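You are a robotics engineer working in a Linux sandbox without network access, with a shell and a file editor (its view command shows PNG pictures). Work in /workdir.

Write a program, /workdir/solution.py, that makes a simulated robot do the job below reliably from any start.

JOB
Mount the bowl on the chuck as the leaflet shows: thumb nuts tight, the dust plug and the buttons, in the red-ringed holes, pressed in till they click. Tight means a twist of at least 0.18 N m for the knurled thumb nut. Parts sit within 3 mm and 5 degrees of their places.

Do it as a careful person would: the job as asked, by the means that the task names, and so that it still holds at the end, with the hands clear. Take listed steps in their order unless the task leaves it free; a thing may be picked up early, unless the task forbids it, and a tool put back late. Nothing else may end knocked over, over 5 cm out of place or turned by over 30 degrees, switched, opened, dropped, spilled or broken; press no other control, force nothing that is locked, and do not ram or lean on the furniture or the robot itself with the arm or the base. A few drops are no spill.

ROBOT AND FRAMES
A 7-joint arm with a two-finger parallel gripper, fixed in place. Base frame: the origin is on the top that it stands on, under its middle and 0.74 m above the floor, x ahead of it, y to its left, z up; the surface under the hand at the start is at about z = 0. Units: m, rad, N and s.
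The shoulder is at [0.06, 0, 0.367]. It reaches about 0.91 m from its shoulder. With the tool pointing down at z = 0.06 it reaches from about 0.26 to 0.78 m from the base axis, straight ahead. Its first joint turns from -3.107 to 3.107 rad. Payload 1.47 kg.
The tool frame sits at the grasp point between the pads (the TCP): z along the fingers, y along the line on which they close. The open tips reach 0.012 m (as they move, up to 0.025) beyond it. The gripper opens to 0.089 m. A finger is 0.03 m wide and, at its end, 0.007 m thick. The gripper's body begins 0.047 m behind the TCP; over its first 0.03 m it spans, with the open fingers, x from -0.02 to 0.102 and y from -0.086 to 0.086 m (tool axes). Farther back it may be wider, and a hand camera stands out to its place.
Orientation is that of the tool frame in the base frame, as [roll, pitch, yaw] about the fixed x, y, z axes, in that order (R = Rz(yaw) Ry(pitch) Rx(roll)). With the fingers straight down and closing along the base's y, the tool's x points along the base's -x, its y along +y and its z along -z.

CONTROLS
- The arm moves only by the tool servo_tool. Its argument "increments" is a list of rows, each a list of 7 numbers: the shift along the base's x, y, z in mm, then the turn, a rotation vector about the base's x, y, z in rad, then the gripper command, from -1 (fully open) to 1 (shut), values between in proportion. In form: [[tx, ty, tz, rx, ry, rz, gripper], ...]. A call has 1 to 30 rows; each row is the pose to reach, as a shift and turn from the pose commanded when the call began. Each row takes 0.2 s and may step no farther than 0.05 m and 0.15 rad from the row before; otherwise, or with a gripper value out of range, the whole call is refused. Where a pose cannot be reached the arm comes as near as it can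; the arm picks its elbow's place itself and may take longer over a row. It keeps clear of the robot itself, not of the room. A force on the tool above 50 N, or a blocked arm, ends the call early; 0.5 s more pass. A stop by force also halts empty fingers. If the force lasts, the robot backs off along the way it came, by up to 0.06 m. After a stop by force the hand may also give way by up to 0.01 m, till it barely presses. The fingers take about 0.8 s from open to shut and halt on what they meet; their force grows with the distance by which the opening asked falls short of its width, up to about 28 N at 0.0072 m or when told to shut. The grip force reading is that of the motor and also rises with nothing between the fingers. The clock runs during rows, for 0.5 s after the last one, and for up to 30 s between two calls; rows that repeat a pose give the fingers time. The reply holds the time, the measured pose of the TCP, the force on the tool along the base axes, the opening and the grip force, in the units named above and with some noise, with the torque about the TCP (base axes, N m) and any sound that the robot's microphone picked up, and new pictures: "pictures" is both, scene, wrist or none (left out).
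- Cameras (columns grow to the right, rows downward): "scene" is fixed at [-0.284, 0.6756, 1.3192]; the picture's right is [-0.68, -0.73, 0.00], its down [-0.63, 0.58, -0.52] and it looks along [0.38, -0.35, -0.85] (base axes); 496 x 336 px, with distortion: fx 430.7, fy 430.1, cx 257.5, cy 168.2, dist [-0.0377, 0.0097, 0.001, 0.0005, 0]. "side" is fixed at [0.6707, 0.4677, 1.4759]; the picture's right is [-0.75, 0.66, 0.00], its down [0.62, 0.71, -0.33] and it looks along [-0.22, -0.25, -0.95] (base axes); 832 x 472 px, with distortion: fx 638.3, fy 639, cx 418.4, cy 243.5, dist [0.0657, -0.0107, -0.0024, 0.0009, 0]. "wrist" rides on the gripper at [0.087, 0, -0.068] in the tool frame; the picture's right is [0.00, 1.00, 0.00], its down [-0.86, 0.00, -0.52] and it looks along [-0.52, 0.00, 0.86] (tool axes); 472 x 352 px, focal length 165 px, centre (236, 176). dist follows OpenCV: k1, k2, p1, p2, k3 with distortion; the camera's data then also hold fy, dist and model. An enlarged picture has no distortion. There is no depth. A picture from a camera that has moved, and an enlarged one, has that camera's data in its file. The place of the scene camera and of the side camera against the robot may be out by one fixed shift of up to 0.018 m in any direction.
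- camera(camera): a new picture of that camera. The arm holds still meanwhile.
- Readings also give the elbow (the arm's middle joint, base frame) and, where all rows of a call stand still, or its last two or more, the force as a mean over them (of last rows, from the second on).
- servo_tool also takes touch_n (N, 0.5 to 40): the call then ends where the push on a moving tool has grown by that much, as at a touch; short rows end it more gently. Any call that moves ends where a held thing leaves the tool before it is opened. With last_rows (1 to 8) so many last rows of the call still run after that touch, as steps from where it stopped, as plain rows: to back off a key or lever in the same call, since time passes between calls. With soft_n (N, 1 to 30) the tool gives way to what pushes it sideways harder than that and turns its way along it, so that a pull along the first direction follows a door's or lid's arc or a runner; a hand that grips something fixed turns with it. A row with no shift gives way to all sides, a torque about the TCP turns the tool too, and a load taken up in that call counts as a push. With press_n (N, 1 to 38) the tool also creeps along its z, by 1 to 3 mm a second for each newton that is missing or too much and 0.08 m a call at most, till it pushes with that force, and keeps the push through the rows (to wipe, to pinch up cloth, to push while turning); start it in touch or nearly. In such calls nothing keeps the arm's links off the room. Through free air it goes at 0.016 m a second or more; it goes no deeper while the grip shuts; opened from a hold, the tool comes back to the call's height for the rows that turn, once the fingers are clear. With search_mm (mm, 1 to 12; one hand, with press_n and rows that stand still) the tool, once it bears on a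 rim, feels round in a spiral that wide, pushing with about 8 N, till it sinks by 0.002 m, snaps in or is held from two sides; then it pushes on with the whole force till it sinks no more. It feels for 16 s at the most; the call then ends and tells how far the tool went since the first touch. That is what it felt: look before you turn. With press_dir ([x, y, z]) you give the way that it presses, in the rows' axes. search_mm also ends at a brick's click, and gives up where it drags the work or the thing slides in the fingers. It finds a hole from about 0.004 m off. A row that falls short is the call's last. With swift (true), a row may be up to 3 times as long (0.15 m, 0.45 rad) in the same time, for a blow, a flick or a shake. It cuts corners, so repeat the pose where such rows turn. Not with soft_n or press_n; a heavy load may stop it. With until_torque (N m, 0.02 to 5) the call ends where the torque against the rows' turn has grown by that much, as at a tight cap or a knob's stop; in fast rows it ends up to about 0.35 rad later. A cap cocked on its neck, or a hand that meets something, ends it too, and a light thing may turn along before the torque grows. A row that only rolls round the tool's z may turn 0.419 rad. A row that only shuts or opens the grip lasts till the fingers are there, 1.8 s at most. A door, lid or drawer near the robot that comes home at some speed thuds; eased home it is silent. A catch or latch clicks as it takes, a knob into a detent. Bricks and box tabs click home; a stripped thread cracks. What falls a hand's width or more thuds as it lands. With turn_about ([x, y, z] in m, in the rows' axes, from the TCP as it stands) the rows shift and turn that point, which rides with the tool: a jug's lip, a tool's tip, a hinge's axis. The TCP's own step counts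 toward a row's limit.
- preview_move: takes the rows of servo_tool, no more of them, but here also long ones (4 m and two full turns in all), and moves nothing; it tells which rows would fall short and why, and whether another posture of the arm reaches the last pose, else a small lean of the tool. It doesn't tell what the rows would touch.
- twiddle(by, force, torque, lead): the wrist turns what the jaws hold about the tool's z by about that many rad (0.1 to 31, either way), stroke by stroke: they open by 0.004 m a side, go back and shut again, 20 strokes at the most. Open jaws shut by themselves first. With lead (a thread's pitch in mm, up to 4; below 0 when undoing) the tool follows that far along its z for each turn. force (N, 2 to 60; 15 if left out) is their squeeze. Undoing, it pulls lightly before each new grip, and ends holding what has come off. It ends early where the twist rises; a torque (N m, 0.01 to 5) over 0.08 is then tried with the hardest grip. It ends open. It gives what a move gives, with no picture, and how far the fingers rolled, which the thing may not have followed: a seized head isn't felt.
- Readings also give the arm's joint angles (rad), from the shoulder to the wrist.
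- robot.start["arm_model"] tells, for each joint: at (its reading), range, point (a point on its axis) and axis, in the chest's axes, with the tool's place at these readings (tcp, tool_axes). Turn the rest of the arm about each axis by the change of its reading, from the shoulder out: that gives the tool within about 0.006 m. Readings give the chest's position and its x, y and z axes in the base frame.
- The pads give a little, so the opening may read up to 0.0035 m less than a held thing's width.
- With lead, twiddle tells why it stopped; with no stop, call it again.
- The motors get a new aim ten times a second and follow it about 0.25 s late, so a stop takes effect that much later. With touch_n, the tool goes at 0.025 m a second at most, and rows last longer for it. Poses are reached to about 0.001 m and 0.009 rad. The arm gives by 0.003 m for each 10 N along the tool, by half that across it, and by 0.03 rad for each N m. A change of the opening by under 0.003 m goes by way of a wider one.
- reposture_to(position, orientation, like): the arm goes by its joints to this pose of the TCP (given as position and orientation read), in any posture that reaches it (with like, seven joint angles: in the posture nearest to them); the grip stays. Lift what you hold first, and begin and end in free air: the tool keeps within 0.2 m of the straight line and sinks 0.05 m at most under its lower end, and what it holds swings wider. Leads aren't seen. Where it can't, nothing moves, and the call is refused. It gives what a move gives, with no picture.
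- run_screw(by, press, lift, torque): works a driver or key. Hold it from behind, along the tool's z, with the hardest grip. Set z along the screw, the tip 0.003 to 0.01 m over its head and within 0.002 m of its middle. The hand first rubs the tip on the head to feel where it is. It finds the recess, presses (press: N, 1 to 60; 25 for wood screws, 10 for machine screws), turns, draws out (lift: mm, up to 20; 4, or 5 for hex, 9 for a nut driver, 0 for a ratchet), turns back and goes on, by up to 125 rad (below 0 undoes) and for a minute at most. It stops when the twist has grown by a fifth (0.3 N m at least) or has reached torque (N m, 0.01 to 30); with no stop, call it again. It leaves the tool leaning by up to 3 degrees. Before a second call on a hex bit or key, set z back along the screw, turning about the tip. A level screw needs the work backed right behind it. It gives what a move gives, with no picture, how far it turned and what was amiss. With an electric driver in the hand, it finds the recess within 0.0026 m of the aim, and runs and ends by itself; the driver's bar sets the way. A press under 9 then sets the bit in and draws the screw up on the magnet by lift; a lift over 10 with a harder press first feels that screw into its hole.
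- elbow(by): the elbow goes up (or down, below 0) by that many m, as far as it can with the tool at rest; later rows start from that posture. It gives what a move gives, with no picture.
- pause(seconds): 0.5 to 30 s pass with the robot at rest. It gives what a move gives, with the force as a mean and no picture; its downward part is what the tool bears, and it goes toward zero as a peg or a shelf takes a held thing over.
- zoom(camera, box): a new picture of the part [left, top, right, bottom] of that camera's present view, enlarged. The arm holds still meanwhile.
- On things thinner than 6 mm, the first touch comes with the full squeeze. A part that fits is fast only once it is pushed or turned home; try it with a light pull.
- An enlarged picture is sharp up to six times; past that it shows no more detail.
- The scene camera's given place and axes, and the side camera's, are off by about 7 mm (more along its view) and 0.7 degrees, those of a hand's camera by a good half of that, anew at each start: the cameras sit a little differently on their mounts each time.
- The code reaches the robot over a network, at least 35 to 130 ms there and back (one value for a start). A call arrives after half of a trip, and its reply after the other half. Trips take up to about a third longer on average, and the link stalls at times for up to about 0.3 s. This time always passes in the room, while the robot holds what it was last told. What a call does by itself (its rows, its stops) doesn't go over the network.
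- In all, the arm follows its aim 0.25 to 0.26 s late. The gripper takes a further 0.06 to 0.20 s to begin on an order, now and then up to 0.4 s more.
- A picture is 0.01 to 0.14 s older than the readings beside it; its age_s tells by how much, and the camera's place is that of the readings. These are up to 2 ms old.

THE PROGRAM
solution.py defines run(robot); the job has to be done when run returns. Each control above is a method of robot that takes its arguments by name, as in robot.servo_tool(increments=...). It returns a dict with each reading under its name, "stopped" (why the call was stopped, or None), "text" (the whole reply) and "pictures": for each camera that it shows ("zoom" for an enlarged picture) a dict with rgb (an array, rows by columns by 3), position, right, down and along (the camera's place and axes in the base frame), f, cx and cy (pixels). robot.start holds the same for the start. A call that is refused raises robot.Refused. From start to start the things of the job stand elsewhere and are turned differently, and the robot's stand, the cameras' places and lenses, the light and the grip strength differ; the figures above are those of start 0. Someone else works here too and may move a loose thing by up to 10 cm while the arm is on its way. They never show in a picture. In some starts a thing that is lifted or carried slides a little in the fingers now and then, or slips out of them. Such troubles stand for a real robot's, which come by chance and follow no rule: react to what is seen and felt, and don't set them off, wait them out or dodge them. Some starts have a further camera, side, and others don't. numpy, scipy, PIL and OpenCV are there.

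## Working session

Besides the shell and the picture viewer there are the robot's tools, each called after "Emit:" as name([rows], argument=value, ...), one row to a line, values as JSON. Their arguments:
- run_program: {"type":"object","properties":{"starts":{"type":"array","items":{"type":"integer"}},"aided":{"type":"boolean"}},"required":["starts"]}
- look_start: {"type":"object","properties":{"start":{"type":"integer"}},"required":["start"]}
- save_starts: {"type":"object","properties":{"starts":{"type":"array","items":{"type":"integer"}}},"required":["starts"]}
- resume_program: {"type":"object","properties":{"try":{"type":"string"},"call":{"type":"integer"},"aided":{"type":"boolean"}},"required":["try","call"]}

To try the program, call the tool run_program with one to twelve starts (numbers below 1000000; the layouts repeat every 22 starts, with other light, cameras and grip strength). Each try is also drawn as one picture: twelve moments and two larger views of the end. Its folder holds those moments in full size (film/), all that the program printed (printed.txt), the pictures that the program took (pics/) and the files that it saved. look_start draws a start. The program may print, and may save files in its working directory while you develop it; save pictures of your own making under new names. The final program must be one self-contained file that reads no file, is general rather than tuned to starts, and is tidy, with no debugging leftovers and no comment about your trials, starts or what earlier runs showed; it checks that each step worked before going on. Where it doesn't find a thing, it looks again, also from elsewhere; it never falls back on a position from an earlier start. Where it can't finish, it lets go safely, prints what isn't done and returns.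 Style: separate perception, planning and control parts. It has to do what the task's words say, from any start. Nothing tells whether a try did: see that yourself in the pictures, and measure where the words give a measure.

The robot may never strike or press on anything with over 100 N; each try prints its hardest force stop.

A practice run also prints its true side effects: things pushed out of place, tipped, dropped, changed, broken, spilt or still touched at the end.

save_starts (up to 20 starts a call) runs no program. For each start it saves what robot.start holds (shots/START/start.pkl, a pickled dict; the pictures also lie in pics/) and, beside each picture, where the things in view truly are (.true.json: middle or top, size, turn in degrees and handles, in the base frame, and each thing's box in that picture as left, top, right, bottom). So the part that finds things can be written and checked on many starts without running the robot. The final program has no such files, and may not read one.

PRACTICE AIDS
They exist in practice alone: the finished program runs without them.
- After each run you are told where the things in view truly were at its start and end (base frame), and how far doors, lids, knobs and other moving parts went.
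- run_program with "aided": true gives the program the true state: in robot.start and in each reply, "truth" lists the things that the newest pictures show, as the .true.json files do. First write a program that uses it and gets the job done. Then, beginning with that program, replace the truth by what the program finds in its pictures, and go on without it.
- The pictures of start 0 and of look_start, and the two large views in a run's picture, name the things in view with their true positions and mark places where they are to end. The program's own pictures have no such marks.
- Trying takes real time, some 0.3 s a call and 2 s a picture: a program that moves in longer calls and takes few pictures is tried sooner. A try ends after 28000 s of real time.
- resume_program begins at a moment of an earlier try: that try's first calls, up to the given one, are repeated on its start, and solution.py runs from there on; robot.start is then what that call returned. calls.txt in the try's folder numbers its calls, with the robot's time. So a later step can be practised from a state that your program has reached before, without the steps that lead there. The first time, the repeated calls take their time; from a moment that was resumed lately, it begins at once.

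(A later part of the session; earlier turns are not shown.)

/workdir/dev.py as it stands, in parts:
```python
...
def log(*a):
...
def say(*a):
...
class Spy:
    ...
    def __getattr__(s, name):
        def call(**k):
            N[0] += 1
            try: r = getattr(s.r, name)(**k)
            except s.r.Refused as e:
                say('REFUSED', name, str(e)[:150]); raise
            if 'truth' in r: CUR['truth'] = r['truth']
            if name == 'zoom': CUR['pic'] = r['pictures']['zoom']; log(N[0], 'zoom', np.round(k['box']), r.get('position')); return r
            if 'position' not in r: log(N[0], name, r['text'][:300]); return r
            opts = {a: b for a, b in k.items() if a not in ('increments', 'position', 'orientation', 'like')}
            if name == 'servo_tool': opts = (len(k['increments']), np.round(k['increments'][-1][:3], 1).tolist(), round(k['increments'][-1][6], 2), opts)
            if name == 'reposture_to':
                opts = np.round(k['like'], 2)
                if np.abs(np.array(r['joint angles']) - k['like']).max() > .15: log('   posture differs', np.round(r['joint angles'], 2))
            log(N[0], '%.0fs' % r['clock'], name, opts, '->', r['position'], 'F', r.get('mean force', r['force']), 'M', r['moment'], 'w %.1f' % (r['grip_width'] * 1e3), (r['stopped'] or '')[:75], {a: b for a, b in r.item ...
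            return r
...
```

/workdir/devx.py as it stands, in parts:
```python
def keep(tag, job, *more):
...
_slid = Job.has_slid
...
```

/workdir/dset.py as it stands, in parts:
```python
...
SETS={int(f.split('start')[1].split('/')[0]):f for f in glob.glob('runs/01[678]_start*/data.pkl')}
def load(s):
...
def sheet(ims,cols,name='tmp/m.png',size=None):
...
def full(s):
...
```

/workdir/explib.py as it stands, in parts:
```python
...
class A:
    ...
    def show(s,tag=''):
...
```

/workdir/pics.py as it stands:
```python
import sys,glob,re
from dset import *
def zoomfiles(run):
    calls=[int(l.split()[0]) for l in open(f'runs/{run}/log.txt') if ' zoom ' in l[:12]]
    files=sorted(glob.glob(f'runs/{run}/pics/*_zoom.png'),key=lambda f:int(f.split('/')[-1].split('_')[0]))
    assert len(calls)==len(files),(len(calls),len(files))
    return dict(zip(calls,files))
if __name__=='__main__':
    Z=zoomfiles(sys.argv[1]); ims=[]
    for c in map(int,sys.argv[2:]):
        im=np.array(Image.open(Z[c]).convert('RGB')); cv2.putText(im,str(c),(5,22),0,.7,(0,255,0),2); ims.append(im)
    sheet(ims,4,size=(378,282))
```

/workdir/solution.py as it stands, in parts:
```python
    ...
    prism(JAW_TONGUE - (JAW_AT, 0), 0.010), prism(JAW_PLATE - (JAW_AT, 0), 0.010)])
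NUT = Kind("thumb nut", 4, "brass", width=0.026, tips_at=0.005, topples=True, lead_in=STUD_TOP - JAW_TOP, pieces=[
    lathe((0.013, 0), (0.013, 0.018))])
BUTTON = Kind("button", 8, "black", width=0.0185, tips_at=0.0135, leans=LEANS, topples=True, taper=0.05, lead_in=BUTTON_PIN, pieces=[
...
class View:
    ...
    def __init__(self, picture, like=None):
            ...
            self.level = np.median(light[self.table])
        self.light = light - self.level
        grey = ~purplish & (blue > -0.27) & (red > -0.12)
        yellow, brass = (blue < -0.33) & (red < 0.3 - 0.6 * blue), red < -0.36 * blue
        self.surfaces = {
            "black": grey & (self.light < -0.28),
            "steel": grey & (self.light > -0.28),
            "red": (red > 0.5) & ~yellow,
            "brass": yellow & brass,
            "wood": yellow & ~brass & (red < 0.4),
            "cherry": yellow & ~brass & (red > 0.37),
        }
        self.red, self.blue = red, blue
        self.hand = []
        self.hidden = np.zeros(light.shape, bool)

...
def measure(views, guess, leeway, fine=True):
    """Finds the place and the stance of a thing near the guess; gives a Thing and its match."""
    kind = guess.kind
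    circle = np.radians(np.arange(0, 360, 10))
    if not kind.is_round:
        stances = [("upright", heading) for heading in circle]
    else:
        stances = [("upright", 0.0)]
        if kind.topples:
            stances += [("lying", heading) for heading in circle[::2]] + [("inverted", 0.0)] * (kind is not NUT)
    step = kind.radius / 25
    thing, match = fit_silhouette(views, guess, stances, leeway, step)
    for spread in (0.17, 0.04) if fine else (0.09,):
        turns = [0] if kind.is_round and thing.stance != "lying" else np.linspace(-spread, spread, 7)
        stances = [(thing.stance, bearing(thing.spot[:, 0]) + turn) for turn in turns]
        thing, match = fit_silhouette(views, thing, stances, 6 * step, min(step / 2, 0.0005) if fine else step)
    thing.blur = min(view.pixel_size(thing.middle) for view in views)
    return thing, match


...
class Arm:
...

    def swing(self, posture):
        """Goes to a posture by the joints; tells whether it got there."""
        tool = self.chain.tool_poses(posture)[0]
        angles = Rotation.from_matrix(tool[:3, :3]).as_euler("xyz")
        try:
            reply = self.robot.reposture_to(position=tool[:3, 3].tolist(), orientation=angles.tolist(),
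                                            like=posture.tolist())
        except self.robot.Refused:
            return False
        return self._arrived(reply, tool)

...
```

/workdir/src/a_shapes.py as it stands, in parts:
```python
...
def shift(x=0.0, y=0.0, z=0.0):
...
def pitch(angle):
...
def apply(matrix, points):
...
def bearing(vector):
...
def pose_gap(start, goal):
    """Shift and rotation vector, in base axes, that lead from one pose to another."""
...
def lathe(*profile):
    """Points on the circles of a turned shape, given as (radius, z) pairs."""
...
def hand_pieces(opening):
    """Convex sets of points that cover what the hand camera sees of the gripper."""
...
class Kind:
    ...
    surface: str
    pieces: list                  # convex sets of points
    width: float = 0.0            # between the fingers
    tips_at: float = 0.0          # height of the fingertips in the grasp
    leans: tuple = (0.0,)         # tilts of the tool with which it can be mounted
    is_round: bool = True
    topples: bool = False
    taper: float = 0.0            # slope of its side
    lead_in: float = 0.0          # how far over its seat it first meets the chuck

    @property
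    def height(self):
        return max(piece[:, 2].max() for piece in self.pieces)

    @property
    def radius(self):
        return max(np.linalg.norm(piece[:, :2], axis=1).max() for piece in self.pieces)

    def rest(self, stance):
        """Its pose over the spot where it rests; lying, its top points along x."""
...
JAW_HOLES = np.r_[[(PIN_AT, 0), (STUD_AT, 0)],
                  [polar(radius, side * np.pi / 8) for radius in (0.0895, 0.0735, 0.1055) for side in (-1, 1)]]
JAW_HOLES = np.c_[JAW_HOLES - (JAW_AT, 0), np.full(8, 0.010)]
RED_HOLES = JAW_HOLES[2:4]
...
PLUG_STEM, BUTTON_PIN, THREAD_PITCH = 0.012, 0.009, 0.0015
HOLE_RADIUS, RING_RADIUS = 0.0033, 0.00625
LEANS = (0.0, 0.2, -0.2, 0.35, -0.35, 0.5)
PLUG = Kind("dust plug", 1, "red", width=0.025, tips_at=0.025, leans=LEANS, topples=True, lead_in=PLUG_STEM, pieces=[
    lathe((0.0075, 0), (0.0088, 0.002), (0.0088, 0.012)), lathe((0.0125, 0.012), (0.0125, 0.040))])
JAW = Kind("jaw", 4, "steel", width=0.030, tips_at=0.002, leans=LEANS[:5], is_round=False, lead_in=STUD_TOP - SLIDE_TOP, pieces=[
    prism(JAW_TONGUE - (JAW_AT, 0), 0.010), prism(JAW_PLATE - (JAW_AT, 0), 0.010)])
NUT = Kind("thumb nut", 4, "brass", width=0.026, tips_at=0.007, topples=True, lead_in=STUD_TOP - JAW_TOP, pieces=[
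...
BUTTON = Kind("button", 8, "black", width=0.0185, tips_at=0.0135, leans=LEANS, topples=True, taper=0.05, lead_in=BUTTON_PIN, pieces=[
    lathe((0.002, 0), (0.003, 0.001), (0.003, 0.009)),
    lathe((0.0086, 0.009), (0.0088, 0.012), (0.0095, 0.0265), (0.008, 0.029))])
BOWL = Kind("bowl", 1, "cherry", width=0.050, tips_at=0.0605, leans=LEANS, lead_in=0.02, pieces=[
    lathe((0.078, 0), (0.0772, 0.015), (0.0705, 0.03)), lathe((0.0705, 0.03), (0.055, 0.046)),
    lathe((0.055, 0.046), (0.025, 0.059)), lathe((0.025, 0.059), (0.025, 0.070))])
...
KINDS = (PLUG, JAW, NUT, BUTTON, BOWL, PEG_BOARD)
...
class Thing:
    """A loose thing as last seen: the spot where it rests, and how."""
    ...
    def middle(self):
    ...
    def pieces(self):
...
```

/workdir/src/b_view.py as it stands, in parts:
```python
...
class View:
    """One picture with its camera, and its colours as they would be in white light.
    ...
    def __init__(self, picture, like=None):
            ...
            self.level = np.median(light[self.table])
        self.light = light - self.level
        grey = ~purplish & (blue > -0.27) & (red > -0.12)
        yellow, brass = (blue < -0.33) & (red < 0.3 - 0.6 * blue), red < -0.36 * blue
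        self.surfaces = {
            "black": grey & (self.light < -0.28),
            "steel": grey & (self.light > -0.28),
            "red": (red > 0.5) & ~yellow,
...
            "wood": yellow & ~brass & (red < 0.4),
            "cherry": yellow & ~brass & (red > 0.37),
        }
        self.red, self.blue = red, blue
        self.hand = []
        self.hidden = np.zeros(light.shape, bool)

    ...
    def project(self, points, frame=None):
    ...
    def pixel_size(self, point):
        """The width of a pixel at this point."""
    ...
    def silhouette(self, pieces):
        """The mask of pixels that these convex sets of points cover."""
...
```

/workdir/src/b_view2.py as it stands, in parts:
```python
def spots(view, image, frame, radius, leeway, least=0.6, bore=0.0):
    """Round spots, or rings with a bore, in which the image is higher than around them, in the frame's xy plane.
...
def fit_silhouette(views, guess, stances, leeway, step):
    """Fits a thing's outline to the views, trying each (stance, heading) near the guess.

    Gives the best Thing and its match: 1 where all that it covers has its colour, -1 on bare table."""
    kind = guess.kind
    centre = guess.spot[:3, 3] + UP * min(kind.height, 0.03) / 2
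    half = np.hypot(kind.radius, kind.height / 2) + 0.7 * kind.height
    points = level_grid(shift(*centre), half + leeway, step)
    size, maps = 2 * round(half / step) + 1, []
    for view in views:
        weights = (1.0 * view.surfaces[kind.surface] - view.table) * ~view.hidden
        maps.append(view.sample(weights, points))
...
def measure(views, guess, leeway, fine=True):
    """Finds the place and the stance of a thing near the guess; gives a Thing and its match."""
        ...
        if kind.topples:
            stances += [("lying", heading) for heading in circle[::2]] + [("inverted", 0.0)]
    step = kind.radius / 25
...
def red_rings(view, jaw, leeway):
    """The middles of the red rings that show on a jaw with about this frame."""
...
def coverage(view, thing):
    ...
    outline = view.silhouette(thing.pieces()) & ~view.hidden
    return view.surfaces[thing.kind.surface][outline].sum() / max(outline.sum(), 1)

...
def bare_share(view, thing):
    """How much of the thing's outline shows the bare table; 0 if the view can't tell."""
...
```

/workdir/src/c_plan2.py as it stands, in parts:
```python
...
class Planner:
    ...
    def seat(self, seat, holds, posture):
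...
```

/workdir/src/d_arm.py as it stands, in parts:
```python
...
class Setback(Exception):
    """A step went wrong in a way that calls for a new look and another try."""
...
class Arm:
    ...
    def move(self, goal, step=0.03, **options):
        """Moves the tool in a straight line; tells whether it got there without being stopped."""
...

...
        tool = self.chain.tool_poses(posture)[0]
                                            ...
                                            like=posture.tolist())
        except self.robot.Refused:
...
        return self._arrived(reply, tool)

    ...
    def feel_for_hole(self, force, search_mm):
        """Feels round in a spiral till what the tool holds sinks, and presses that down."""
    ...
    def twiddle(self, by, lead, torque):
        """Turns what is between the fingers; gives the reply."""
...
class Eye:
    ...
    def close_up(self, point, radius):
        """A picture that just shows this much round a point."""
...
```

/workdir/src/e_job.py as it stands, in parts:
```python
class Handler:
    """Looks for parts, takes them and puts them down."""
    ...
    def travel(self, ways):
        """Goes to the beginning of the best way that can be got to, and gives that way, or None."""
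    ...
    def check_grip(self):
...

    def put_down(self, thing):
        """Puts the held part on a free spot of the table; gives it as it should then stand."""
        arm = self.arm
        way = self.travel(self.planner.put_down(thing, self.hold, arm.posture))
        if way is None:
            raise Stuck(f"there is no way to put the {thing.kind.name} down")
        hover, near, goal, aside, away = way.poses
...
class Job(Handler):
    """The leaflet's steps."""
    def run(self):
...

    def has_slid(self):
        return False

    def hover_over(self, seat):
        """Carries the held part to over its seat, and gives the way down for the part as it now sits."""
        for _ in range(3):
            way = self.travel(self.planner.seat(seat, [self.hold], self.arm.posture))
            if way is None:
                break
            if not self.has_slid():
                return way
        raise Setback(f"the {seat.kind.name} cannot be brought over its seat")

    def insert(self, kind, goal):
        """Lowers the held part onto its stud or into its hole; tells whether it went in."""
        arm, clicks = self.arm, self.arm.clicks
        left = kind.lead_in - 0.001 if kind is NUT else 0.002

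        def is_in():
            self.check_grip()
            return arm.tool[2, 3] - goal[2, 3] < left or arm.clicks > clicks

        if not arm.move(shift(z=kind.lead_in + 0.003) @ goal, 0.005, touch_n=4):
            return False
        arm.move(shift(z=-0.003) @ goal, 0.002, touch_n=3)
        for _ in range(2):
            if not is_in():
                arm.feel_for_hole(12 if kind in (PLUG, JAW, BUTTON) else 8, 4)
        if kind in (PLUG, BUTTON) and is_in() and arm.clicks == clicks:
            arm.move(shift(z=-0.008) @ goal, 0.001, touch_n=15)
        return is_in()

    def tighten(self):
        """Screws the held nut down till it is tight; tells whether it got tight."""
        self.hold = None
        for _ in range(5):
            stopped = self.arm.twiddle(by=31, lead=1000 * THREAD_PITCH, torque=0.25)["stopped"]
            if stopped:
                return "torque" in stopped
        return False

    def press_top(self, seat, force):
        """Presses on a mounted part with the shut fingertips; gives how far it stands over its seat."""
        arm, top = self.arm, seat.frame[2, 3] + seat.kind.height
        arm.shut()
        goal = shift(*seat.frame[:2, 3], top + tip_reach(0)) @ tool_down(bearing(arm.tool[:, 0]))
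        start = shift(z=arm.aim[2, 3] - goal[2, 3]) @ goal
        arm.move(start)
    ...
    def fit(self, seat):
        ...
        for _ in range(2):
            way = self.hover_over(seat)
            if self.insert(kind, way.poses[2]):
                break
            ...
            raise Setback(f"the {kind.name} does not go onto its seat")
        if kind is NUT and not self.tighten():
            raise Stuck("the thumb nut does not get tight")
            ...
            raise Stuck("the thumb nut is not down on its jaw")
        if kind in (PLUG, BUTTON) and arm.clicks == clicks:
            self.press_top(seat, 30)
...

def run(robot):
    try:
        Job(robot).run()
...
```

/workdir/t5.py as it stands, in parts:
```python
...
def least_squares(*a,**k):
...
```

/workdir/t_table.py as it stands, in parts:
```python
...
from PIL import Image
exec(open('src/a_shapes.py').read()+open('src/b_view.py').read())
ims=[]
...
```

```bash
cd /workdir && python - <<'E'
def sub(f,a,b):
    s=open(f).read(); assert s.count(a)==1,(f,a,s.count(a)); open(f,'w').write(s.replace(a,b))
sub('src/a_shapes.py','tips_at=0.005, topples','tips_at=0.007, topples')
sub('src/a_shapes.py','    lathe((0.013, 0), (0.013, 0.018))])','    lathe((0.006, 0), (0.013, 0.005)), lathe((0.013, 0.005), (0.013, 0.018))])')
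sub('src/b_view.py','''            "brass": yellow & brass,''','''            "brass": yellow & brass | (rgb[..., :2].min(2) > 235),''')
sub('src/b_view2.py',''' + [("inverted", 0.0)] * (kind is not NUT)''',''' + [("inverted", 0.0)]''')
sub('src/d_arm.py','''    def swing(self, posture):
        """Goes to a posture by the joints; tells whether it got there."""''','''    def swing(self, posture, halvings=3):
        """Goes to a posture by the joints, in shorter legs if need be; tells whether it got there."""''')
sub('src/d_arm.py','''        except self.robot.Refused:
            return False
''','''        except self.robot.Refused:
            if not halvings:
                return self.move(tool)
            return all(self.swing(stop, halvings - 1) for stop in ((self.posture + posture) / 2, posture))
''')
E
cat > t11.py <<'E'
from dset import *
class L: pass
def records(pat,tag):
    for f in sorted(glob.glob(f'runs/{pat}/data.pkl')):
        for d in pickle.load(open(f,'rb')):
            if d['tag']!=tag: continue
            l=L(); l.cast,l.level=d['cast'],d['level']; v=View(d['pic'],l); v.frame=d['tool']@d['cam']
            v.hidden=v.silhouette([apply(d['tool'],p) for p in hand_pieces(d['opening'])])
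            d['view']=v; d['run']=f.split('/')[1]; yield d
KIND={k.name:k for k in KINDS}
def true_slide(d):
    k=KIND[d['more'][0]]; F=d['tool']@np.linalg.inv(d['more'][1]); mid=apply(F,(0,0,k.height/2))
    c=[t for t in d['truth'] or [] if np.linalg.norm(np.array(t['centre'])-mid)<.025]
    return (np.round(1e3*d['tool'][:3,:3].T@(c[0]['centre']-mid),1),c[0]['tilt']) if c else None
if __name__=='__main__':
    for d in records(sys.argv[1],'hand'): print(d['run'],d['call'],d['more'][0],true_slide(d),'w%.1f'%(d['opening']*1e3))
E
python t11.py '021*'
```

```text
021_start1 114 dust plug (array([ 0.2, -0.5, -0.5]), 0) w24.8
021_start1 137 jaw (array([ 0. , -0.7, -0.3]), 0) w29.8
021_start1 161 jaw (array([ 1.3,  0.1, -0.2]), 0) w30.1
021_start1 186 jaw (array([-0.2,  1.1,  0.3]), 0) w30.1
021_start1 211 jaw (array([-0.4, -0.1,  0.7]), 0) w29.9
021_start1 236 thumb nut (array([-0.3,  0.2,  2.4]), 1) w25.5
021_start1 299 thumb nut (array([ 0.4, -0.1, -0.3]), 0) w26.0
021_start1 342 thumb nut (array([-0.1, -0.2,  1.7]), 0) w25.9
021_start2 81 dust plug (array([ 0.5, -0.5,  0.2]), 0) w24.6
021_start2 104 jaw (array([ 0.1, -0.2,  0.3]), 0) w29.9
021_start2 130 jaw (array([ 0.6, -0.6,  2.3]), 4) w30.0
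021_start2 155 jaw (array([ 0.1,  0.2, -0.1]), 0) w30.0
021_start2 180 jaw (array([ 0.8,  0.7, -0. ]), 0) w30.1
021_start2 207 thumb nut (array([ 0.5,  1. , -0.6]), 0) w26.0
021_start2 238 thumb nut (array([ 0.9,  0.3, -0.6]), 1) w26.0
021_start2 270 thumb nut (array([-0.3,  0.7,  0.3]), 0) w26.0
021_start2 302 thumb nut (array([ 0.1, -0.1, -0.1]), 0) w26.0
021_start4 92 dust plug (array([0.4, 0.2, 0.2]), 0) w24.8
021_start4 99 dust plug (array([-0.1,  0.6, -0.3]), 0) w24.8
```

```bash
cd /workdir && cat >> src/b_view2.py <<'E'


def slid(tool, amounts):
    """The motion of a part that slides between the pads: along the tool's x and z, and about its y."""
    return tool @ shift(amounts[0], 0, amounts[1]) @ PINCH @ pitch(amounts[2]) @ np.linalg.inv(tool @ PINCH)


def round_part_in_hand(view, kind, tool, frame):
    """The frame of a held round part, fitted to its outline from the frame that it is thought to have."""
    colour = view.surfaces[kind.surface]
    weights = np.where(colour, 1.0, -0.6 * (view.light > -0.9)) * ~view.hidden
    area = view.silhouette([apply(frame, piece) for piece in kind.pieces]).sum()

    @functools.cache
    def score(steps):
        moved = slid(tool, np.multiply(steps, (0.0005, 0.0005, 0.02))) @ frame
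        aside = np.linalg.norm((moved - frame)[:2, 3]) / 0.001 + abs(steps[2]) / 2
        return weights[view.silhouette([apply(moved, piece) for piece in kind.pieces])].sum() / area - 0.004 * aside

    best = (0, 0, 0)
    for stride in (4, 4, 4, 4, 2, 2, 1, 1, 1):
        best = max((tuple(np.add(best, step)) for step in itertools.product((0, -stride, stride), repeat=3)), key=score)
    return slid(tool, np.multiply(best, (0.0005, 0.0005, 0.02))) @ frame


def jaw_in_hand(view, tool, frame):
    """The frame of a held jaw, fitted to its red rings and the holes in its tongue; None if they don't show."""
    for sag in (0, 0.15, -0.15, 0.3, -0.3, 0.45, -0.45, 0.6, -0.6, 0.8, -0.8):
        guess = slid(tool, (0, 0, sag)) @ frame
        marks = list(zip(RED_HOLES, red_rings(view, guess, 0.012)))
        for hole in JAW_HOLES[:2]:
            found = spots(view, -view.light, guess @ shift(*hole), HOLE_RADIUS, 0.008, 0.7)
            marks += [(hole, point) for _, point in found[:1]]
        marks = [(hole, view.project(point)) for hole, point in marks if point is not None]
        if len(marks) < 2:
            continue
        holes, pixels = map(np.array, zip(*marks))

        def misfit(amounts):
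            errors = view.project(apply(slid(tool, amounts) @ frame, holes)) - pixels
            return np.r_[errors.ravel() * view.pixel_size(tool[:3, 3]), amounts * (0.3, 0.2, 0.003)]

        fit = least_squares(misfit, (0, 0, sag), x_scale=(0.001, 0.001, 0.02))
        if np.abs(fit.fun[:-3]).max() < 0.002:
            return slid(tool, fit.x) @ frame
    return None
E
sed -i 's/^CAMERA_ON_TOOL = .*/&\nPINCH = shift(z=0.018)/' src/a_shapes.py
cat > t12.py <<'E'
from t11 import *
ims=[]
for d in records(sys.argv[1],'hand'):
    k=KIND[d['more'][0]]; v=d['view']; T=d['tool']; F=T@np.linalg.inv(d['more'][1]); t=time.time()
    if len(sys.argv)>2 and k.name not in sys.argv[2]: continue
    G=jaw_in_hand(v,T,F) if k is JAW else round_part_in_hand(v,k,T,F)
    c=(0,0,k.height/2)
    print(d['run'][4:],d['call'],k.name,'true',true_slide(d),'fit',None if G is None else (np.round(1e3*T[:3,:3].T@(apply(G,c)-apply(F,c)),1),round(float(np.degrees((T[:3,:3].T@pose_gap(F,G)[1])[1])),1)),'%.1fs'%(time.time()-t))
    im=v.rgb.copy()
    if G is not None:
        for m,col in ((v.silhouette([apply(G,p) for p in k.pieces]),(0,255,0)),(v.hidden,(0,0,255)),(v.surfaces[k.surface],(255,0,255))): cv2.drawContours(im,cv2.findContours(m.astype(np.uint8),1,1)[0],-1,col,1)
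    cv2.putText(im,str(d['call']),(5,22),0,.7,(0,255,0),2); ims.append(im)
sheet(ims[:12],4,size=(378,282))
E
python t12.py '021*' | sed 's/array//g'; python t12.py '021*' 'dust plug thumb nut' >/dev/null
```

```text
start1 114 dust plug true (([ 0.2, -0.5, -0.5]), 0) fit (([ 0., -0.,  1.]), 0.0) 0.1s
start1 137 jaw true (([ 0. , -0.7, -0.3]), 0) fit (([-0.5, -0. ,  0.4]), 0.6) 0.0s
start1 161 jaw true (([ 1.3,  0.1, -0.2]), 0) fit (([ 0.8, -0. ,  0.6]), 0.9) 0.0s
start1 186 jaw true (([-0.2,  1.1,  0.3]), 0) fit (([-0.6,  0. ,  0.5]), 0.6) 0.0s
start1 211 jaw true (([-0.4, -0.1,  0.7]), 0) fit (([ 0. , -0. ,  0.5]), 0.6) 0.0s
start1 236 thumb nut true (([-0.3,  0.2,  2.4]), 1) fit (([-0., -0.,  4.]), 0.0) 0.0s
start1 299 thumb nut true (([ 0.4, -0.1, -0.3]), 0) fit (([-1.9,  0. ,  2.5]), 2.3) 0.1s
start1 342 thumb nut true (([-0.1, -0.2,  1.7]), 0) fit (([-2.5,  0. ,  4.5]), -0.0) 0.1s
start2 81 dust plug true (([ 0.5, -0.5,  0.2]), 0) fit (([-0. ,  0. , -1.5]), 0.0) 0.1s
start2 104 jaw true (([ 0.1, -0.2,  0.3]), 0) fit (([-0.3,  0. , -0.2]), 0.9) 0.0s
start2 130 jaw true (([ 0.6, -0.6,  2.3]), 4) fit (([-0.5,  0. ,  2.1]), -2.9) 0.0s
start2 155 jaw true (([ 0.1,  0.2, -0.1]), 0) fit (([-0.4,  0. ,  0.1]), 1.0) 0.0s
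start2 180 jaw true (([ 0.8,  0.7, -0. ]), 0) fit (([ 0.2, -0. ,  0.3]), 1.2) 0.0s
start2 207 thumb nut true (([ 0.5,  1. , -0.6]), 0) fit (([-0.8,  0. ,  1. ]), 3.4) 0.0s
start2 238 thumb nut true (([ 0.9,  0.3, -0.6]), 1) fit (([-0.5,  0. ,  1. ]), -0.0) 0.0s
start2 270 thumb nut true (([-0.3,  0.7,  0.3]), 0) fit (([-2.4, -0. ,  2.5]), 1.1) 0.0s
start2 302 thumb nut true (([ 0.1, -0.1, -0.1]), 0) fit (([-0.4,  0. ,  0.5]), 1.1) 0.0s
start4 92 dust plug true (([0.4, 0.2, 0.2]), 0) fit (([-1.5,  0. ,  1.5]), -0.0) 0.0s
start4 99 dust plug true (([-0.1,  0.6, -0.3]), 0) fit (([-1.5, -0. ,  1.5]), -0.0) 0.0s
```

View /workdir/tmp/m.png

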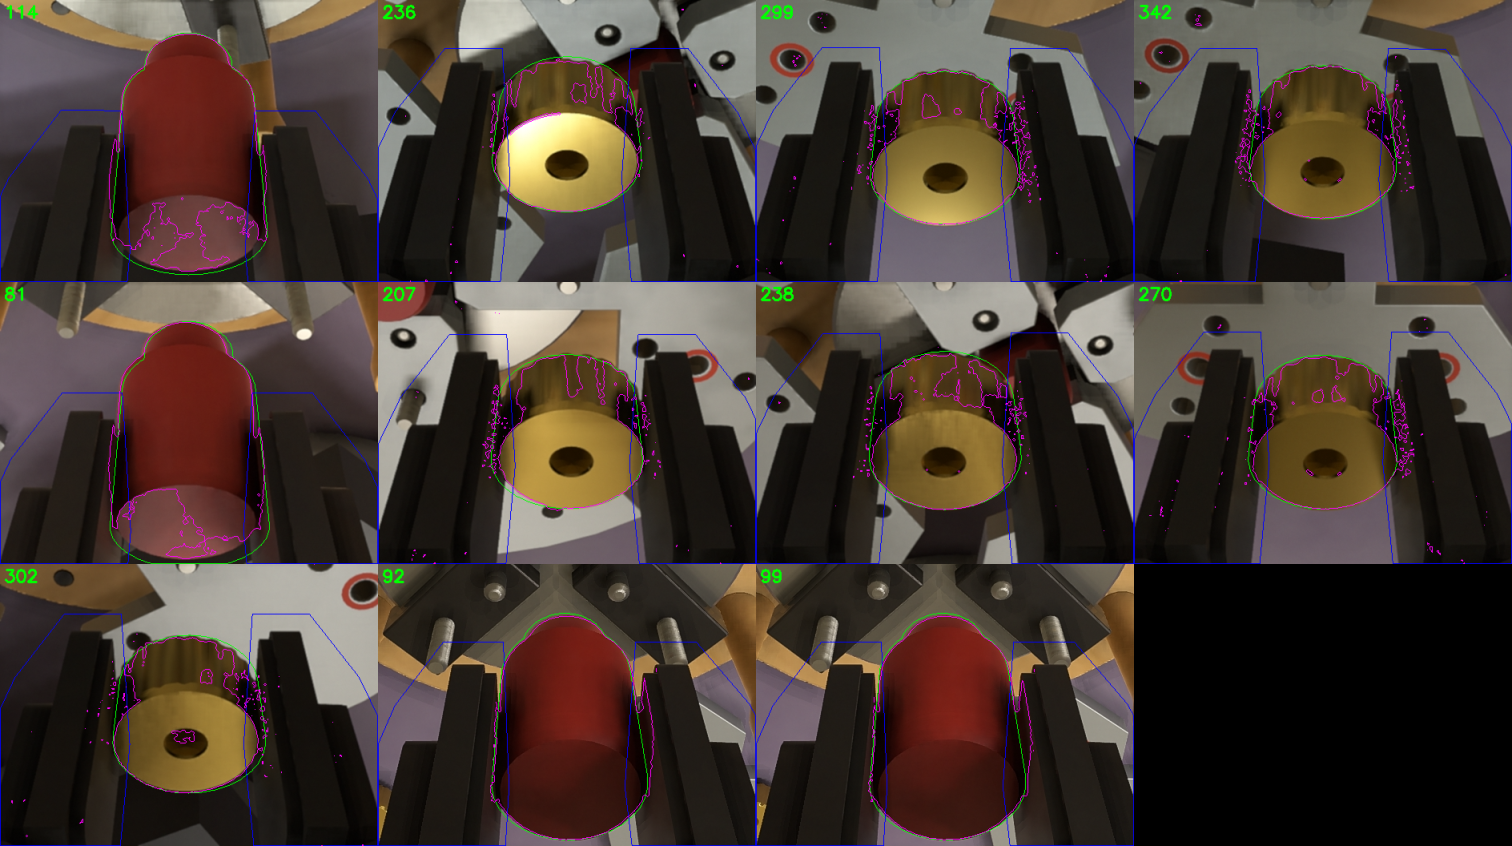

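```bash
cd /workdir && python - <<'E'
def sub(f,a,b):
    s=open(f).read(); assert s.count(a)==1,(f,a,s.count(a)); open(f,'w').write(s.replace(a,b))
def between(f,a,b,new):
    s=open(f).read(); i=s.index(a); j=s.index(b,i); open(f,'w').write(s[:i]+new+s[j:])
B='src/b_view2.py'
between(B,'def round_part_in_hand','def jaw_in_hand','''def round_part_in_hand(view, kind, tool, frame):
    """The frame of a held round part, which may have sunk along its axis or tipped from the given one."""
    weights = np.where(view.surfaces[kind.surface], 1.0, -0.6 * (view.light > -0.9)) * ~view.hidden
    area = view.silhouette([apply(frame, piece) for piece in kind.pieces]).sum()

    def moved(steps):
        return slid(tool, (0, 0, 0.02 * steps[1])) @ frame @ shift(z=0.0005 * steps[0])

    @functools.cache
    def score(steps):
        outline = view.silhouette([apply(moved(steps), piece) for piece in kind.pieces])
        return weights[outline].sum() / area - 0.006 * abs(steps[1])

    best = (0, 0)
    for stride in (4, 4, 4, 4, 4, 4, 2, 2, 1, 1):
        best = max((tuple(np.add(best, step)) for step in itertools.product((0, -stride, stride), repeat=2)), key=score)
    return moved(best)


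''')
J='src/e_job.py'
between(J,'    def has_slid','    def hover_over','')
sub(J,'''    def put_down(self, thing):
        """Puts the held part on a free spot of the table; gives it as it should then stand."""
        arm = self.arm
        way = self.travel(self.planner.put_down(thing, self.hold, arm.posture))
        if way is None:
''','''    def has_slid(self):
        """Looks at the held part, and notes how it sits in the fingers if that has changed."""
        kind, tool = self.hold.kind, self.arm.tool
        frame = tool @ np.linalg.inv(self.hold.tool)
        view = self.eye.close_up(apply(frame, (0, 0, kind.height / 2)), 1.1 * kind.radius + 0.012)
        found = round_part_in_hand(view, kind, tool, frame) if kind.is_round else jaw_in_hand(view, tool, frame)
        if found is None:
            return False
        move, turn = pose_gap(frame, found)
        if np.linalg.norm(move) < 0.0012 and np.linalg.norm(turn) < 0.035:
            return False
        self.hold = replace(self.hold, tool=np.linalg.inv(found) @ tool)
        return True

    def carry(self, plan):
        """Carries the held part to the beginning of the best of the planned ways; gives that way, or None."""
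        for _ in range(4):
            way = self.travel(plan())
            if way is None or not self.has_slid():
                break
        return way

    def put_down(self, thing):
        """Puts the held part on a free spot of the table; gives it as it should then stand."""
        arm = self.arm
        if self.hold.ends == "seated":
            self.hold = replace(self.hold, ends="upright")
        way = self.carry(lambda: self.planner.put_down(thing, self.hold, arm.posture))
        if way is None:
''')
between(J,'    def hover_over','    def press_top','''    def insert(self, kind, goal):
        """Lowers the held part onto its stud or into its hole; tells whether it went in."""
        arm, clicks = self.arm, self.arm.clicks

        def left():
            self.check_grip()
            return arm.tool[2, 3] - goal[2, 3]

        if not arm.move(shift(z=kind.lead_in + 0.004) @ goal, 0.005, touch_n=4):
            return False
        arm.move(shift(z=-0.004) @ goal, 0.001, touch_n=3)
        if kind is NUT:
            if left() > kind.lead_in - 0.001:
                arm.feel_for_hole(8, 3)
            return left() < kind.lead_in + 0.001
        within = 0.55 * kind.lead_in if kind.clicks else 0.003
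        for _ in range(2):
            if left() > within and arm.clicks == clicks:
                arm.feel_for_hole(8 if kind is BOWL else 12, 4)
        if kind.clicks and left() < within and arm.clicks == clicks:
            arm.move(shift(z=-0.008) @ goal, 0.001, touch_n=20)
        return left() < within or arm.clicks > clicks

    def tighten(self, goal):
        """Screws the held nut down, with the tool no lower than at the goal; tells whether it got tight."""
        self.hold = None
        for torque in (0.25,) * 5 + (0.21,) * 2:
            following = self.arm.tool[2, 3] > goal[2, 3] + 0.001
            stopped = self.arm.twiddle(31, 1000 * THREAD_PITCH if following else 0.1, torque)["stopped"]
            if stopped:
                return "torque" in stopped
        return False

''')
sub(J,'''            way = self.hover_over(seat)
''','''            way = self.carry(lambda: self.planner.seat(seat, [self.hold], arm.posture))
            if way is None:
                raise Setback(f"the {kind.name} cannot be brought over its seat")
''')
sub(J,'not self.tighten():','not self.tighten(way.poses[2]):')
sub(J,'if kind in (PLUG, BUTTON) and arm.clicks == clicks:','if kind.clicks and arm.clicks == clicks:')
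A='src/a_shapes.py'
sub(A,'''    lead_in: float = 0.0 ''','''    clicks: bool = False
    lead_in: float = 0.0 ''')
sub(A,'lead_in=PLUG_STEM,','clicks=True, lead_in=PLUG_STEM,'); sub(A,'lead_in=BUTTON_PIN,','clicks=True, lead_in=BUTTON_PIN,')
between('devx.py','_slid = ','_cov =','''_slid = Handler.has_slid
def has_slid(self):
    k, before = self.hold.kind, self.hold.tool.copy(); r = _slid(self)
    keep('hand', self, k.name, before)
    if r:
        m, t = pose_gap(np.linalg.inv(before), np.linalg.inv(self.hold.tool)); log('   slid', k.name, np.round(m * 1e3, 1), 'pitch %.1f' % np.degrees(t[1]))
    return r
Handler.has_slid = has_slid
_mount = Job.mount
def mount(self, seat):
    if seat.kind is NUT and seat is not self.seats[5] and FEW_NUTS: return self.scene.mounted.append(seat)
    return _mount(self, seat)
Job.mount = mount
FEW_NUTS = True
''')
sub('dev.py',"say('REFUSED', name, str(e)[:150]); raise","log('REFUSED', name, str(e)[:150]); N[0] -= 1; raise")
sub('dev.py',"def run(robot):\n    t0 = time.time(); spy = Spy(robot)","def run(robot):\n    t0 = time.time(); spy = Spy(robot)")
sub('dev.py',"w %.1f' % (r['grip_width'] * 1e3)","w %.1f g%.0f' % (r['grip_width'] * 1e3, r['grip_force'])")
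E
./mk.sh; python t12.py '021*' 'dust plug thumb nut' | sed 's/array//g'
cat > t13.py <<'E'
from dset import *
import json
KIND={'knurled thumb nut':NUT}
for s in SETS:
    D=full(s); out=[]
    keys=[]
    for tag,v,T,w in D['P']:
        if tag not in keys: keys.append(tag)
    for key in keys:
        if 'nut' not in str(key): continue
        vs=[p[1] for p in D['P'] if p[0]==key]
        out.append((key,len(vs)))
    print(s,out[:2],[p[0] for p in D['P']][:3]); break
E
python t13.py; sed -n 1,30p t4.py
```

```text
1819 solution.py
start1 114 dust plug true (([ 0.2, -0.5, -0.5]), 0) fit (([ 0.2, -0. ,  1. ]), 0.0) 0.0s
start1 236 thumb nut true (([-0.3,  0.2,  2.4]), 1) fit (([0., 0., 4.]), 0.0) 0.0s
start1 299 thumb nut true (([ 0.4, -0.1, -0.3]), 0) fit (([ 0., -0.,  1.]), 0.0) 0.0s
start1 342 thumb nut true (([-0.1, -0.2,  1.7]), 0) fit (([0. , 0. , 2.5]), -0.0) 0.0s
start2 81 dust plug true (([ 0.5, -0.5,  0.2]), 0) fit (([-0.2,  0. , -1. ]), 0.0) 0.0s
start2 207 thumb nut true (([ 0.5,  1. , -0.6]), 0) fit (([0. , 0. , 0.5]), 0.0) 0.0s
start2 238 thumb nut true (([ 0.9,  0.3, -0.6]), 1) fit (([ 0. , -0. ,  0.5]), -0.0) 0.0s
start2 270 thumb nut true (([-0.3,  0.7,  0.3]), 0) fit (([ 0. , -0. ,  0.5]), -0.0) 0.0s
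start2 302 thumb nut true (([ 0.1, -0.1, -0.1]), 0) fit (([-0.,  0., -0.]), -0.0) 0.0s
start4 92 dust plug true (([0.4, 0.2, 0.2]), 0) fit (([ 0., -0., -0.]), -0.0) 0.0s
start4 99 dust plug true (([-0.1,  0.6, -0.3]), 0) fit (([-0.,  0.,  0.]), -0.0) 0.0s
10 [({'name': 'knurled thumb nut', 'centre': [0.38, 0.409, 0.009], 'size': [0.026, 0.026, 0.018], 'yaw': 80.0, 'tilt': 0, 'foot_top_z': [0.0, 0.018]}, 2), ({'name': 'knurled thumb nut', 'centre': [0.285, 0.53, 0.009], 'size': [0.026, 0.026, 0.018], 'yaw': 161.0, 'tilt': 0, 'foot_top_z': [0.0, 0.018]}, 2)] [{'name': 'rubber button', 'centre': [0.353, 0.452, 0.015], 'size': [0.019, 0.019, 0.029], 'yaw': -163.0, 'tilt': 180, 'foot_top_z': [0.0, 0.029]}, {'name': 'rubber button', 'centre': [0.353, 0.452, 0.015], 'size': [0.019, 0.019, 0.029], 'yaw': -163.0, 'tilt': 180, 'foot_top_z': [0.0, 0.029]}, {'name': 'rubber button', 'centre': [0.39, 0.308, 0.015], 'size': [0.019, 0.019, 0.029], 'yaw': -110.0, 'tilt': 180, 'foot_top_z': [0.0, 0.029]}]
from dset import *
NM={'bowl jaw':JAW,'knurled thumb nut':NUT,'red dust plug':PLUG,'rubber button':BUTTON,'upturned cherry bowl':BOWL}
rng=np.random.default_rng(0); ims=[]
for s in sorted(SETS):
    D=full(s); groups={}
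    for t,v,T,w in D['P']: groups.setdefault(id(t) if 0 else (t['name'],*t['centre']),[t,[]])[1].append(v)
    rows=[]
    for t,vs in groups.values():
        k=NM[t['name']]; g=Thing(k,shift(*(np.array(t['centre'][:2])+rng.normal(0,.004,2))))
        t0=time.time(); th,m=measure(vs,g,.015); dt=time.time()-t0
        one=[measure([v],g,.015) for v in vs]
        rows.append((k,t,th,m,dt,one))
        if t['tilt'] or m<.7 or th.stance!='upright':
            for v in vs:
                im=v.rgb.copy(); c,_=cv2.findContours(v.silhouette(th.pieces()).astype(np.uint8),0,1); cv2.drawContours(im,c,-1,(255,255,0),1)
                im=cv2.getRectSubPix(im,(200,200),tuple(map(float,v.project(th.middle)))); cv2.putText(im,'%d %s %d'%(s,th.stance,t['tilt']),(2,12),0,.45,(255,255,0)); ims.append(im)
    off=np.median([th.middle[:2]-t['centre'][:2] for k,t,th,*_ in rows],0)
    print('start',s,'off',off*1e3)
    for k,t,th,m,dt,one in rows:
        e=(th.middle[:2]-t['centre'][:2]-off)*1e3
        print('   %-9s tilt %3d %-8s m %.2f e %5.1f %5.1f'%(k.name,t['tilt'],th.stance,m,*e),'yaw %.1f'%np.degrees(wrap(bearing(th.spot[:,0])-np.radians(t['yaw']+90))) if k is JAW else '','|',[(a.stance[:3],round(float(b),2),round(1e3*np.linalg.norm(a.middle[:2]-th.middle[:2]),1)) for a,b in one],'%.1fs'%dt)
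sheet(ims,8)
```

```bash
cd /workdir && sed -i "s/    off=np.median.*/    off=np.zeros(2)/" t4.py && python t4.py 2>&1 | grep -E "nut" | cut -c1-60 | awk '{printf "%s %s %s e%s,%s; ", $4,$5,$7,$9,$10} END{print ""}'; python t4.py | grep -v -e nut -e start| cut -c1-62 | awk '{k=$1; n[k]++; for(i=1;i<=NF;i++) if($i=="e"){e=sqrt($(i+1)^2+$(i+2)^2); if(e>m[k])m[k]=e; s[k]+=e}} END{for(k in n) print k,n[k],s[k]/n[k],m[k]}'; cat > t14.py <<'E'
from pics import *
import json
def view(run,call,Z={}):
    if run not in Z: Z[run]=zoomfiles(run)
    f=Z[run][call]; p=json.load(open(f[:-4]+'.json')); p['rgb']=np.array(Image.open(f).convert('RGB'))
    s=json.load(open(f'runs/{run}/pics/000_wrist.json')); s['rgb']=np.array(Image.open(f'runs/{run}/pics/000_wrist.png').convert('RGB'))
    v=View(p,View(s)); d=pickle.load(open(f'runs/{run}/data.pkl','rb'))[0]; 
    v.frame=v.given@np.linalg.inv(np.linalg.inv(d['tool'])@View(d['pic']).given)@d['cam']; return v
if __name__=='__main__':
  for cs,g in (((272,275),(.634,-.332)),((375,379),(.634,-.332)),((398,402),(.634,-.332)),((318,321),(.16,.44))):
    vs=[view('021_start1',c) for c in cs]; t,m=measure(vs,Thing(NUT,shift(*g)),.015); print(cs,t.stance,t.spot[:2,3],np.degrees(bearing(t.spot[:,0])),m,[bare_share(v,t) for v in vs])
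E
python t14.py
```

```text
0 inverted 0.80 e0.2,-0.4; 0 inverted 0.78 e0.4,-0.5; 0 upright 0.70 e1.2,-0.2; 0 upright 0.70 e0.8,-0.3; 0 inverted 0.70 e1.0,0.4; 0 inverted 0.70 e-0.2,1.3; 0 upright 0.72 e-0.0,-0.3; 0 inverted 0.72 e1.6,-0.5; 0 upright 0.71 e0.1,-0.2; 0 upright 0.70 e0.4,-0.4; 0 inverted 0.58 e-1.7,0.5; 0 inverted 0.83 e-0.6,0.0; 0 inverted 0.69 e-0.6,-1.2; 0 upright 0.68 e-0.0,-0.4; 0 upright 0.71 e0.3,-0.2; 0 inverted 0.82 e0.4,0.9; 0 inverted 0.81 e-0.3,0.4; 0 inverted 0.73 e0.5,-0.5; 0 upright 0.68 e0.6,0.3; 0 inverted 0.80 e0.2,-0.2; 0 upright 0.68 e0.7,-0.0; 0 upright 0.66 e0.6,-0.2; 
jaw 22 0.490231 1.41421
dust 11 0.664911 1.20416
bowl 11 0.774635 1.44222
button 30 0.63397 1.56525
(272, 275) lying [ 0.6352 -0.3304] 110.50422624406511 0.5649278 [np.float64(0.0860724508932978), np.float64(0.04564160119715675)]
(375, 379) lying [ 0.6335 -0.3307] 116.75323916092535 0.47220352 [np.float64(0.07068929828192921), np.float64(0.05086071987480438)]
(398, 402) lying [ 0.6335 -0.3306] 119.2360562731589 0.49457106 [np.float64(0.06598407281001138), np.float64(0.04527018186575952)]
(318, 321) upright [0.1613 0.4406] 0.0 0.6595306 [np.float64(0.11788034764998734), np.float64(0.040494555353902)]
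```

```bash
cd /workdir && cat > t15.py <<'E'
from t14 import *
ims=[]
def show(v,t):
    c=tuple(map(float,v.project(t.middle))); 
    a=v.rgb.copy(); cv2.drawContours(a,cv2.findContours(v.silhouette(t.pieces()).astype(np.uint8),0,1)[0],-1,(0,255,0),1)
    S=v.surfaces; b=np.zeros_like(a); b[v.table]=(120,60,160); b[S['steel']]=(170,170,170); b[S['black']]=(60,60,60); b[S['wood']]=(0,160,0); b[S['cherry']]=(200,80,0); b[S['brass']]=(255,255,0); b[S['red']]=(255,0,0)
    return np.vstack([cv2.getRectSubPix(x,(170,170),c) for x in (a,b)])
for cs,g in (((272,275),(.634,-.332)),((375,379),(.634,-.332)),((318,321),(.16,.44))):
    vs=[view('021_start1',c) for c in cs]; t,m=measure(vs,Thing(NUT,shift(*g)),.015); ims+=[show(v,t) for v in vs]
for s in (0,2,4,6,10,12):
    D=full(s); P=[p for p in D['P'] if 'nut' in p[0]['name']][:2]
    ims+=[show(p[1],Thing(NUT,shift(*p[0]['centre'][:2]))) for p in P]
sheet(ims,9)
E
python t15.py
```

```text
(no output)
```

View /workdir/tmp/m.png

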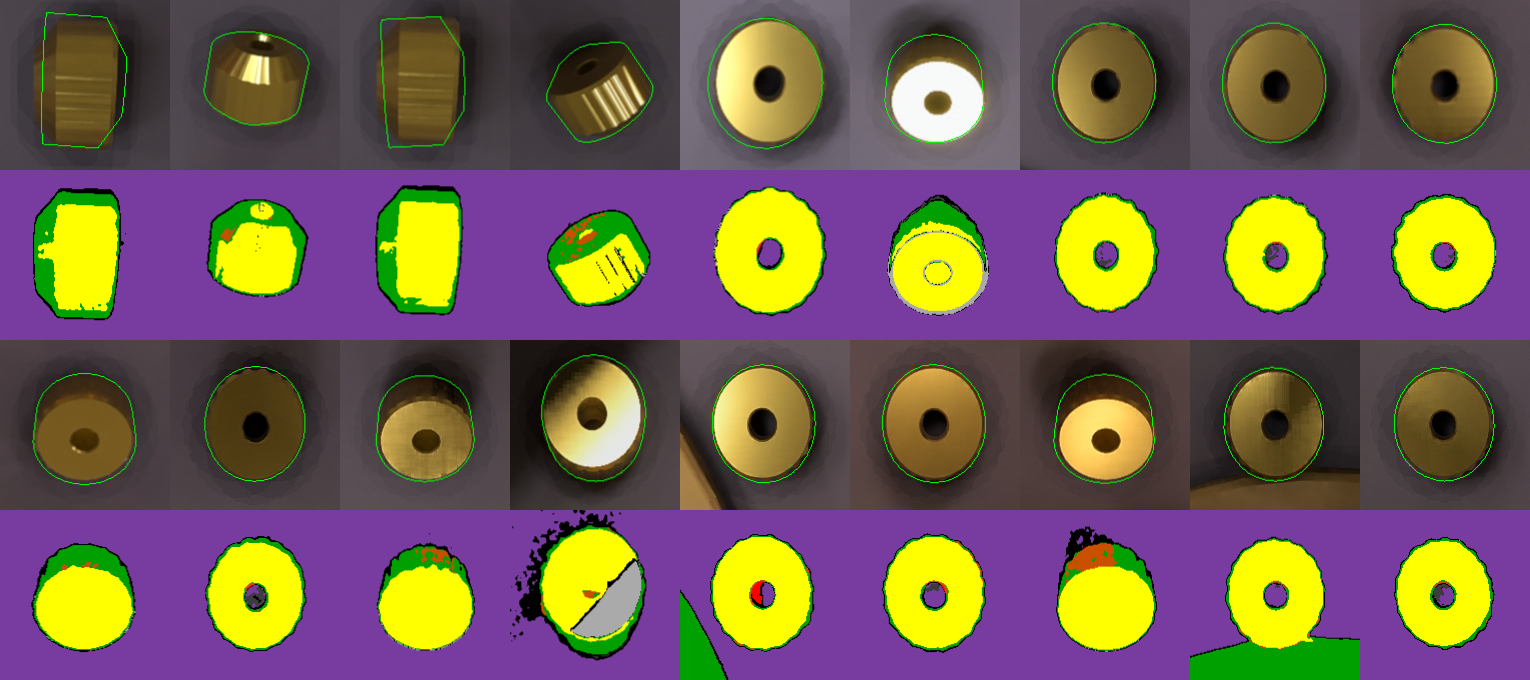

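```bash
cd /workdir && python - <<'E'
def sub(f,a,b):
    s=open(f).read(); assert s.count(a)==1,(f,a,s.count(a)); open(f,'w').write(s.replace(a,b))
sub('src/a_shapes.py','lathe((0.006, 0), (0.013, 0.005)), lathe((0.013, 0.005), (0.013, 0.018))])','lathe((0.0055, 0), (0.0127, 0.005)), lathe((0.0127, 0.005), (0.0127, 0.017), (0.012, 0.018))])')
sub('src/b_view.py','''    @property
    def position(self):''','''    def likeness(self, surface):
        """How much each pixel looks like the surface, from 0 to 1. In the shade, brass looks like wood."""
        shaded = self.surfaces["wood"] | self.surfaces["cherry"] if surface == "brass" else False
        return np.maximum(self.surfaces[surface], 0.8 * shaded)

    @property
    def position(self):''')
sub('src/b_view2.py','weights = (1.0 * view.surfaces[kind.surface] - view.table) * ~view.hidden','weights = (view.likeness(kind.surface) - view.table) * ~view.hidden')
sub('src/b_view2.py','return view.surfaces[thing.kind.surface][outline].sum()','return view.likeness(thing.kind.surface)[outline].sum()')
sub('src/b_view2.py','''    weights = np.where(view.surfaces[kind.surface], 1.0, -0.6 * (view.light > -0.9)) * ~view.hidden
''','''    likeness = view.likeness(kind.surface)
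    weights = np.where(likeness > 0, likeness, -0.6 * (view.light > -0.9)) * ~view.hidden
''')
E
cat > t16.py <<'E'
from t14 import *
def both(vs,g):
    t,m=measure(vs,g,.015); ms=[fit_silhouette(vs,t,[(st,0)],.004,.00025)[1] for st in ('upright','inverted')]
    return t,m,ms
for cs,g in (((272,275),(.634,-.332)),((375,379),(.634,-.332)),((398,402),(.634,-.332)),((318,321),(.16,.44))):
    vs=[view('021_start1',c) for c in cs]; t,m=measure(vs,Thing(NUT,shift(*g)),.015); print(cs,t.stance,t.spot[:2,3],'%.0f'%np.degrees(bearing(t.spot[:,0])),'%.2f'%m)
for s in sorted(SETS):
    D=full(s); G={}
    for t,v,*_ in D['P']:
        if 'nut' in t['name']: G.setdefault(tuple(t['centre'][:2]),[]).append(v)
    for c,vs in G.items():
        t,m,ms=both(vs,Thing(NUT,shift(*c))); rays=[(t.middle-v.position)/np.linalg.norm(t.middle-v.position) for v in vs]
        print(s,t.stance[:3],'%.2f d %+.3f e %.1f obl'%(m,ms[0]-ms[1],1e3*np.linalg.norm(t.middle[:2]-c)),np.round([np.arccos(-r[2]) for r in rays],2),end=' | ')
    print()
E
python t16.py;  python t12.py '021*' 'thumb nut' | sed 's/array//g'
```

```text
(272, 275) lying [ 0.6367 -0.3342] -67 0.84
(375, 379) lying [ 0.6327 -0.3289] 114 0.81
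(398, 402) lying [ 0.6328 -0.3287] 114 0.82
(318, 321) upright [0.1613 0.4407] 0 0.80
0 upr 0.86 d -0.023 e 0.5 obl [0.02] | 0 inv 0.90 d -0.039 e 0.7 obl [0.03 0.19] | 
1 upr 0.90 d +0.018 e 0.9 obl [0.04 0.52] | 1 upr 0.90 d +0.019 e 0.8 obl [0.04 0.53] | 
2 upr 0.88 d +0.014 e 0.1 obl [0.04 0.53] | 2 upr 0.88 d +0.009 e 0.3 obl [0.04 0.52] | 
4 upr 0.90 d +0.019 e 0.4 obl [0.05 0.51] | 4 upr 0.89 d +0.011 e 0.8 obl [0.05 0.51] | 
5 upr 0.90 d +0.042 e 0.5 obl [0.06 0.53] | 5 upr 0.89 d +0.040 e 0.6 obl [0.06 0.53] | 
6 upr 0.68 d -0.002 e 0.5 obl [0.26] | 6 upr 0.89 d -0.017 e 0.5 obl [0.04] | 
7 upr 0.87 d +0.004 e 0.4 obl [0.06 0.52] | 7 upr 0.89 d +0.013 e 0.5 obl [0.06 0.53] | 
10 upr 0.90 d +0.014 e 0.3 obl [0.04 0.51] | 10 upr 0.88 d -0.020 e 1.0 obl [0.04 0.09] | 
12 upr 0.87 d -0.014 e 0.5 obl [0.05] | 12 inv 0.90 d -0.043 e 0.6 obl [0.05 0.52] | 
14 upr 0.88 d +0.021 e 0.5 obl [0.03 0.52] | 14 upr 0.87 d -0.024 e 0.3 obl [0.04 0.08] | 
16 upr 0.89 d +0.017 e 0.5 obl [0.06 0.51] | 16 upr 0.89 d +0.032 e 0.8 obl [0.06 0.52] | 
start1 236 thumb nut true (([-0.3,  0.2,  2.4]), 1) fit (([0., 0., 3.]), 0.0) 0.0s
start1 299 thumb nut true (([ 0.4, -0.1, -0.3]), 0) fit (([ 0. , -0. ,  0.5]), 0.0) 0.0s
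start1 342 thumb nut true (([-0.1, -0.2,  1.7]), 0) fit (([-0. ,  0. ,  1.5]), -0.0) 0.0s
start2 207 thumb nut true (([ 0.5,  1. , -0.6]), 0) fit (([0. , 0. , 0.5]), 0.0) 0.0s
start2 238 thumb nut true (([ 0.9,  0.3, -0.6]), 1) fit (([-0. ,  0. , -0.5]), -0.0) 0.0s
start2 270 thumb nut true (([-0.3,  0.7,  0.3]), 0) fit (([ 0. ,  0. , -0.5]), -0.0) 0.0s
start2 302 thumb nut true (([ 0.1, -0.1, -0.1]), 0) fit (([ 0. ,  0. , -0.5]), -0.0) 0.0s
```

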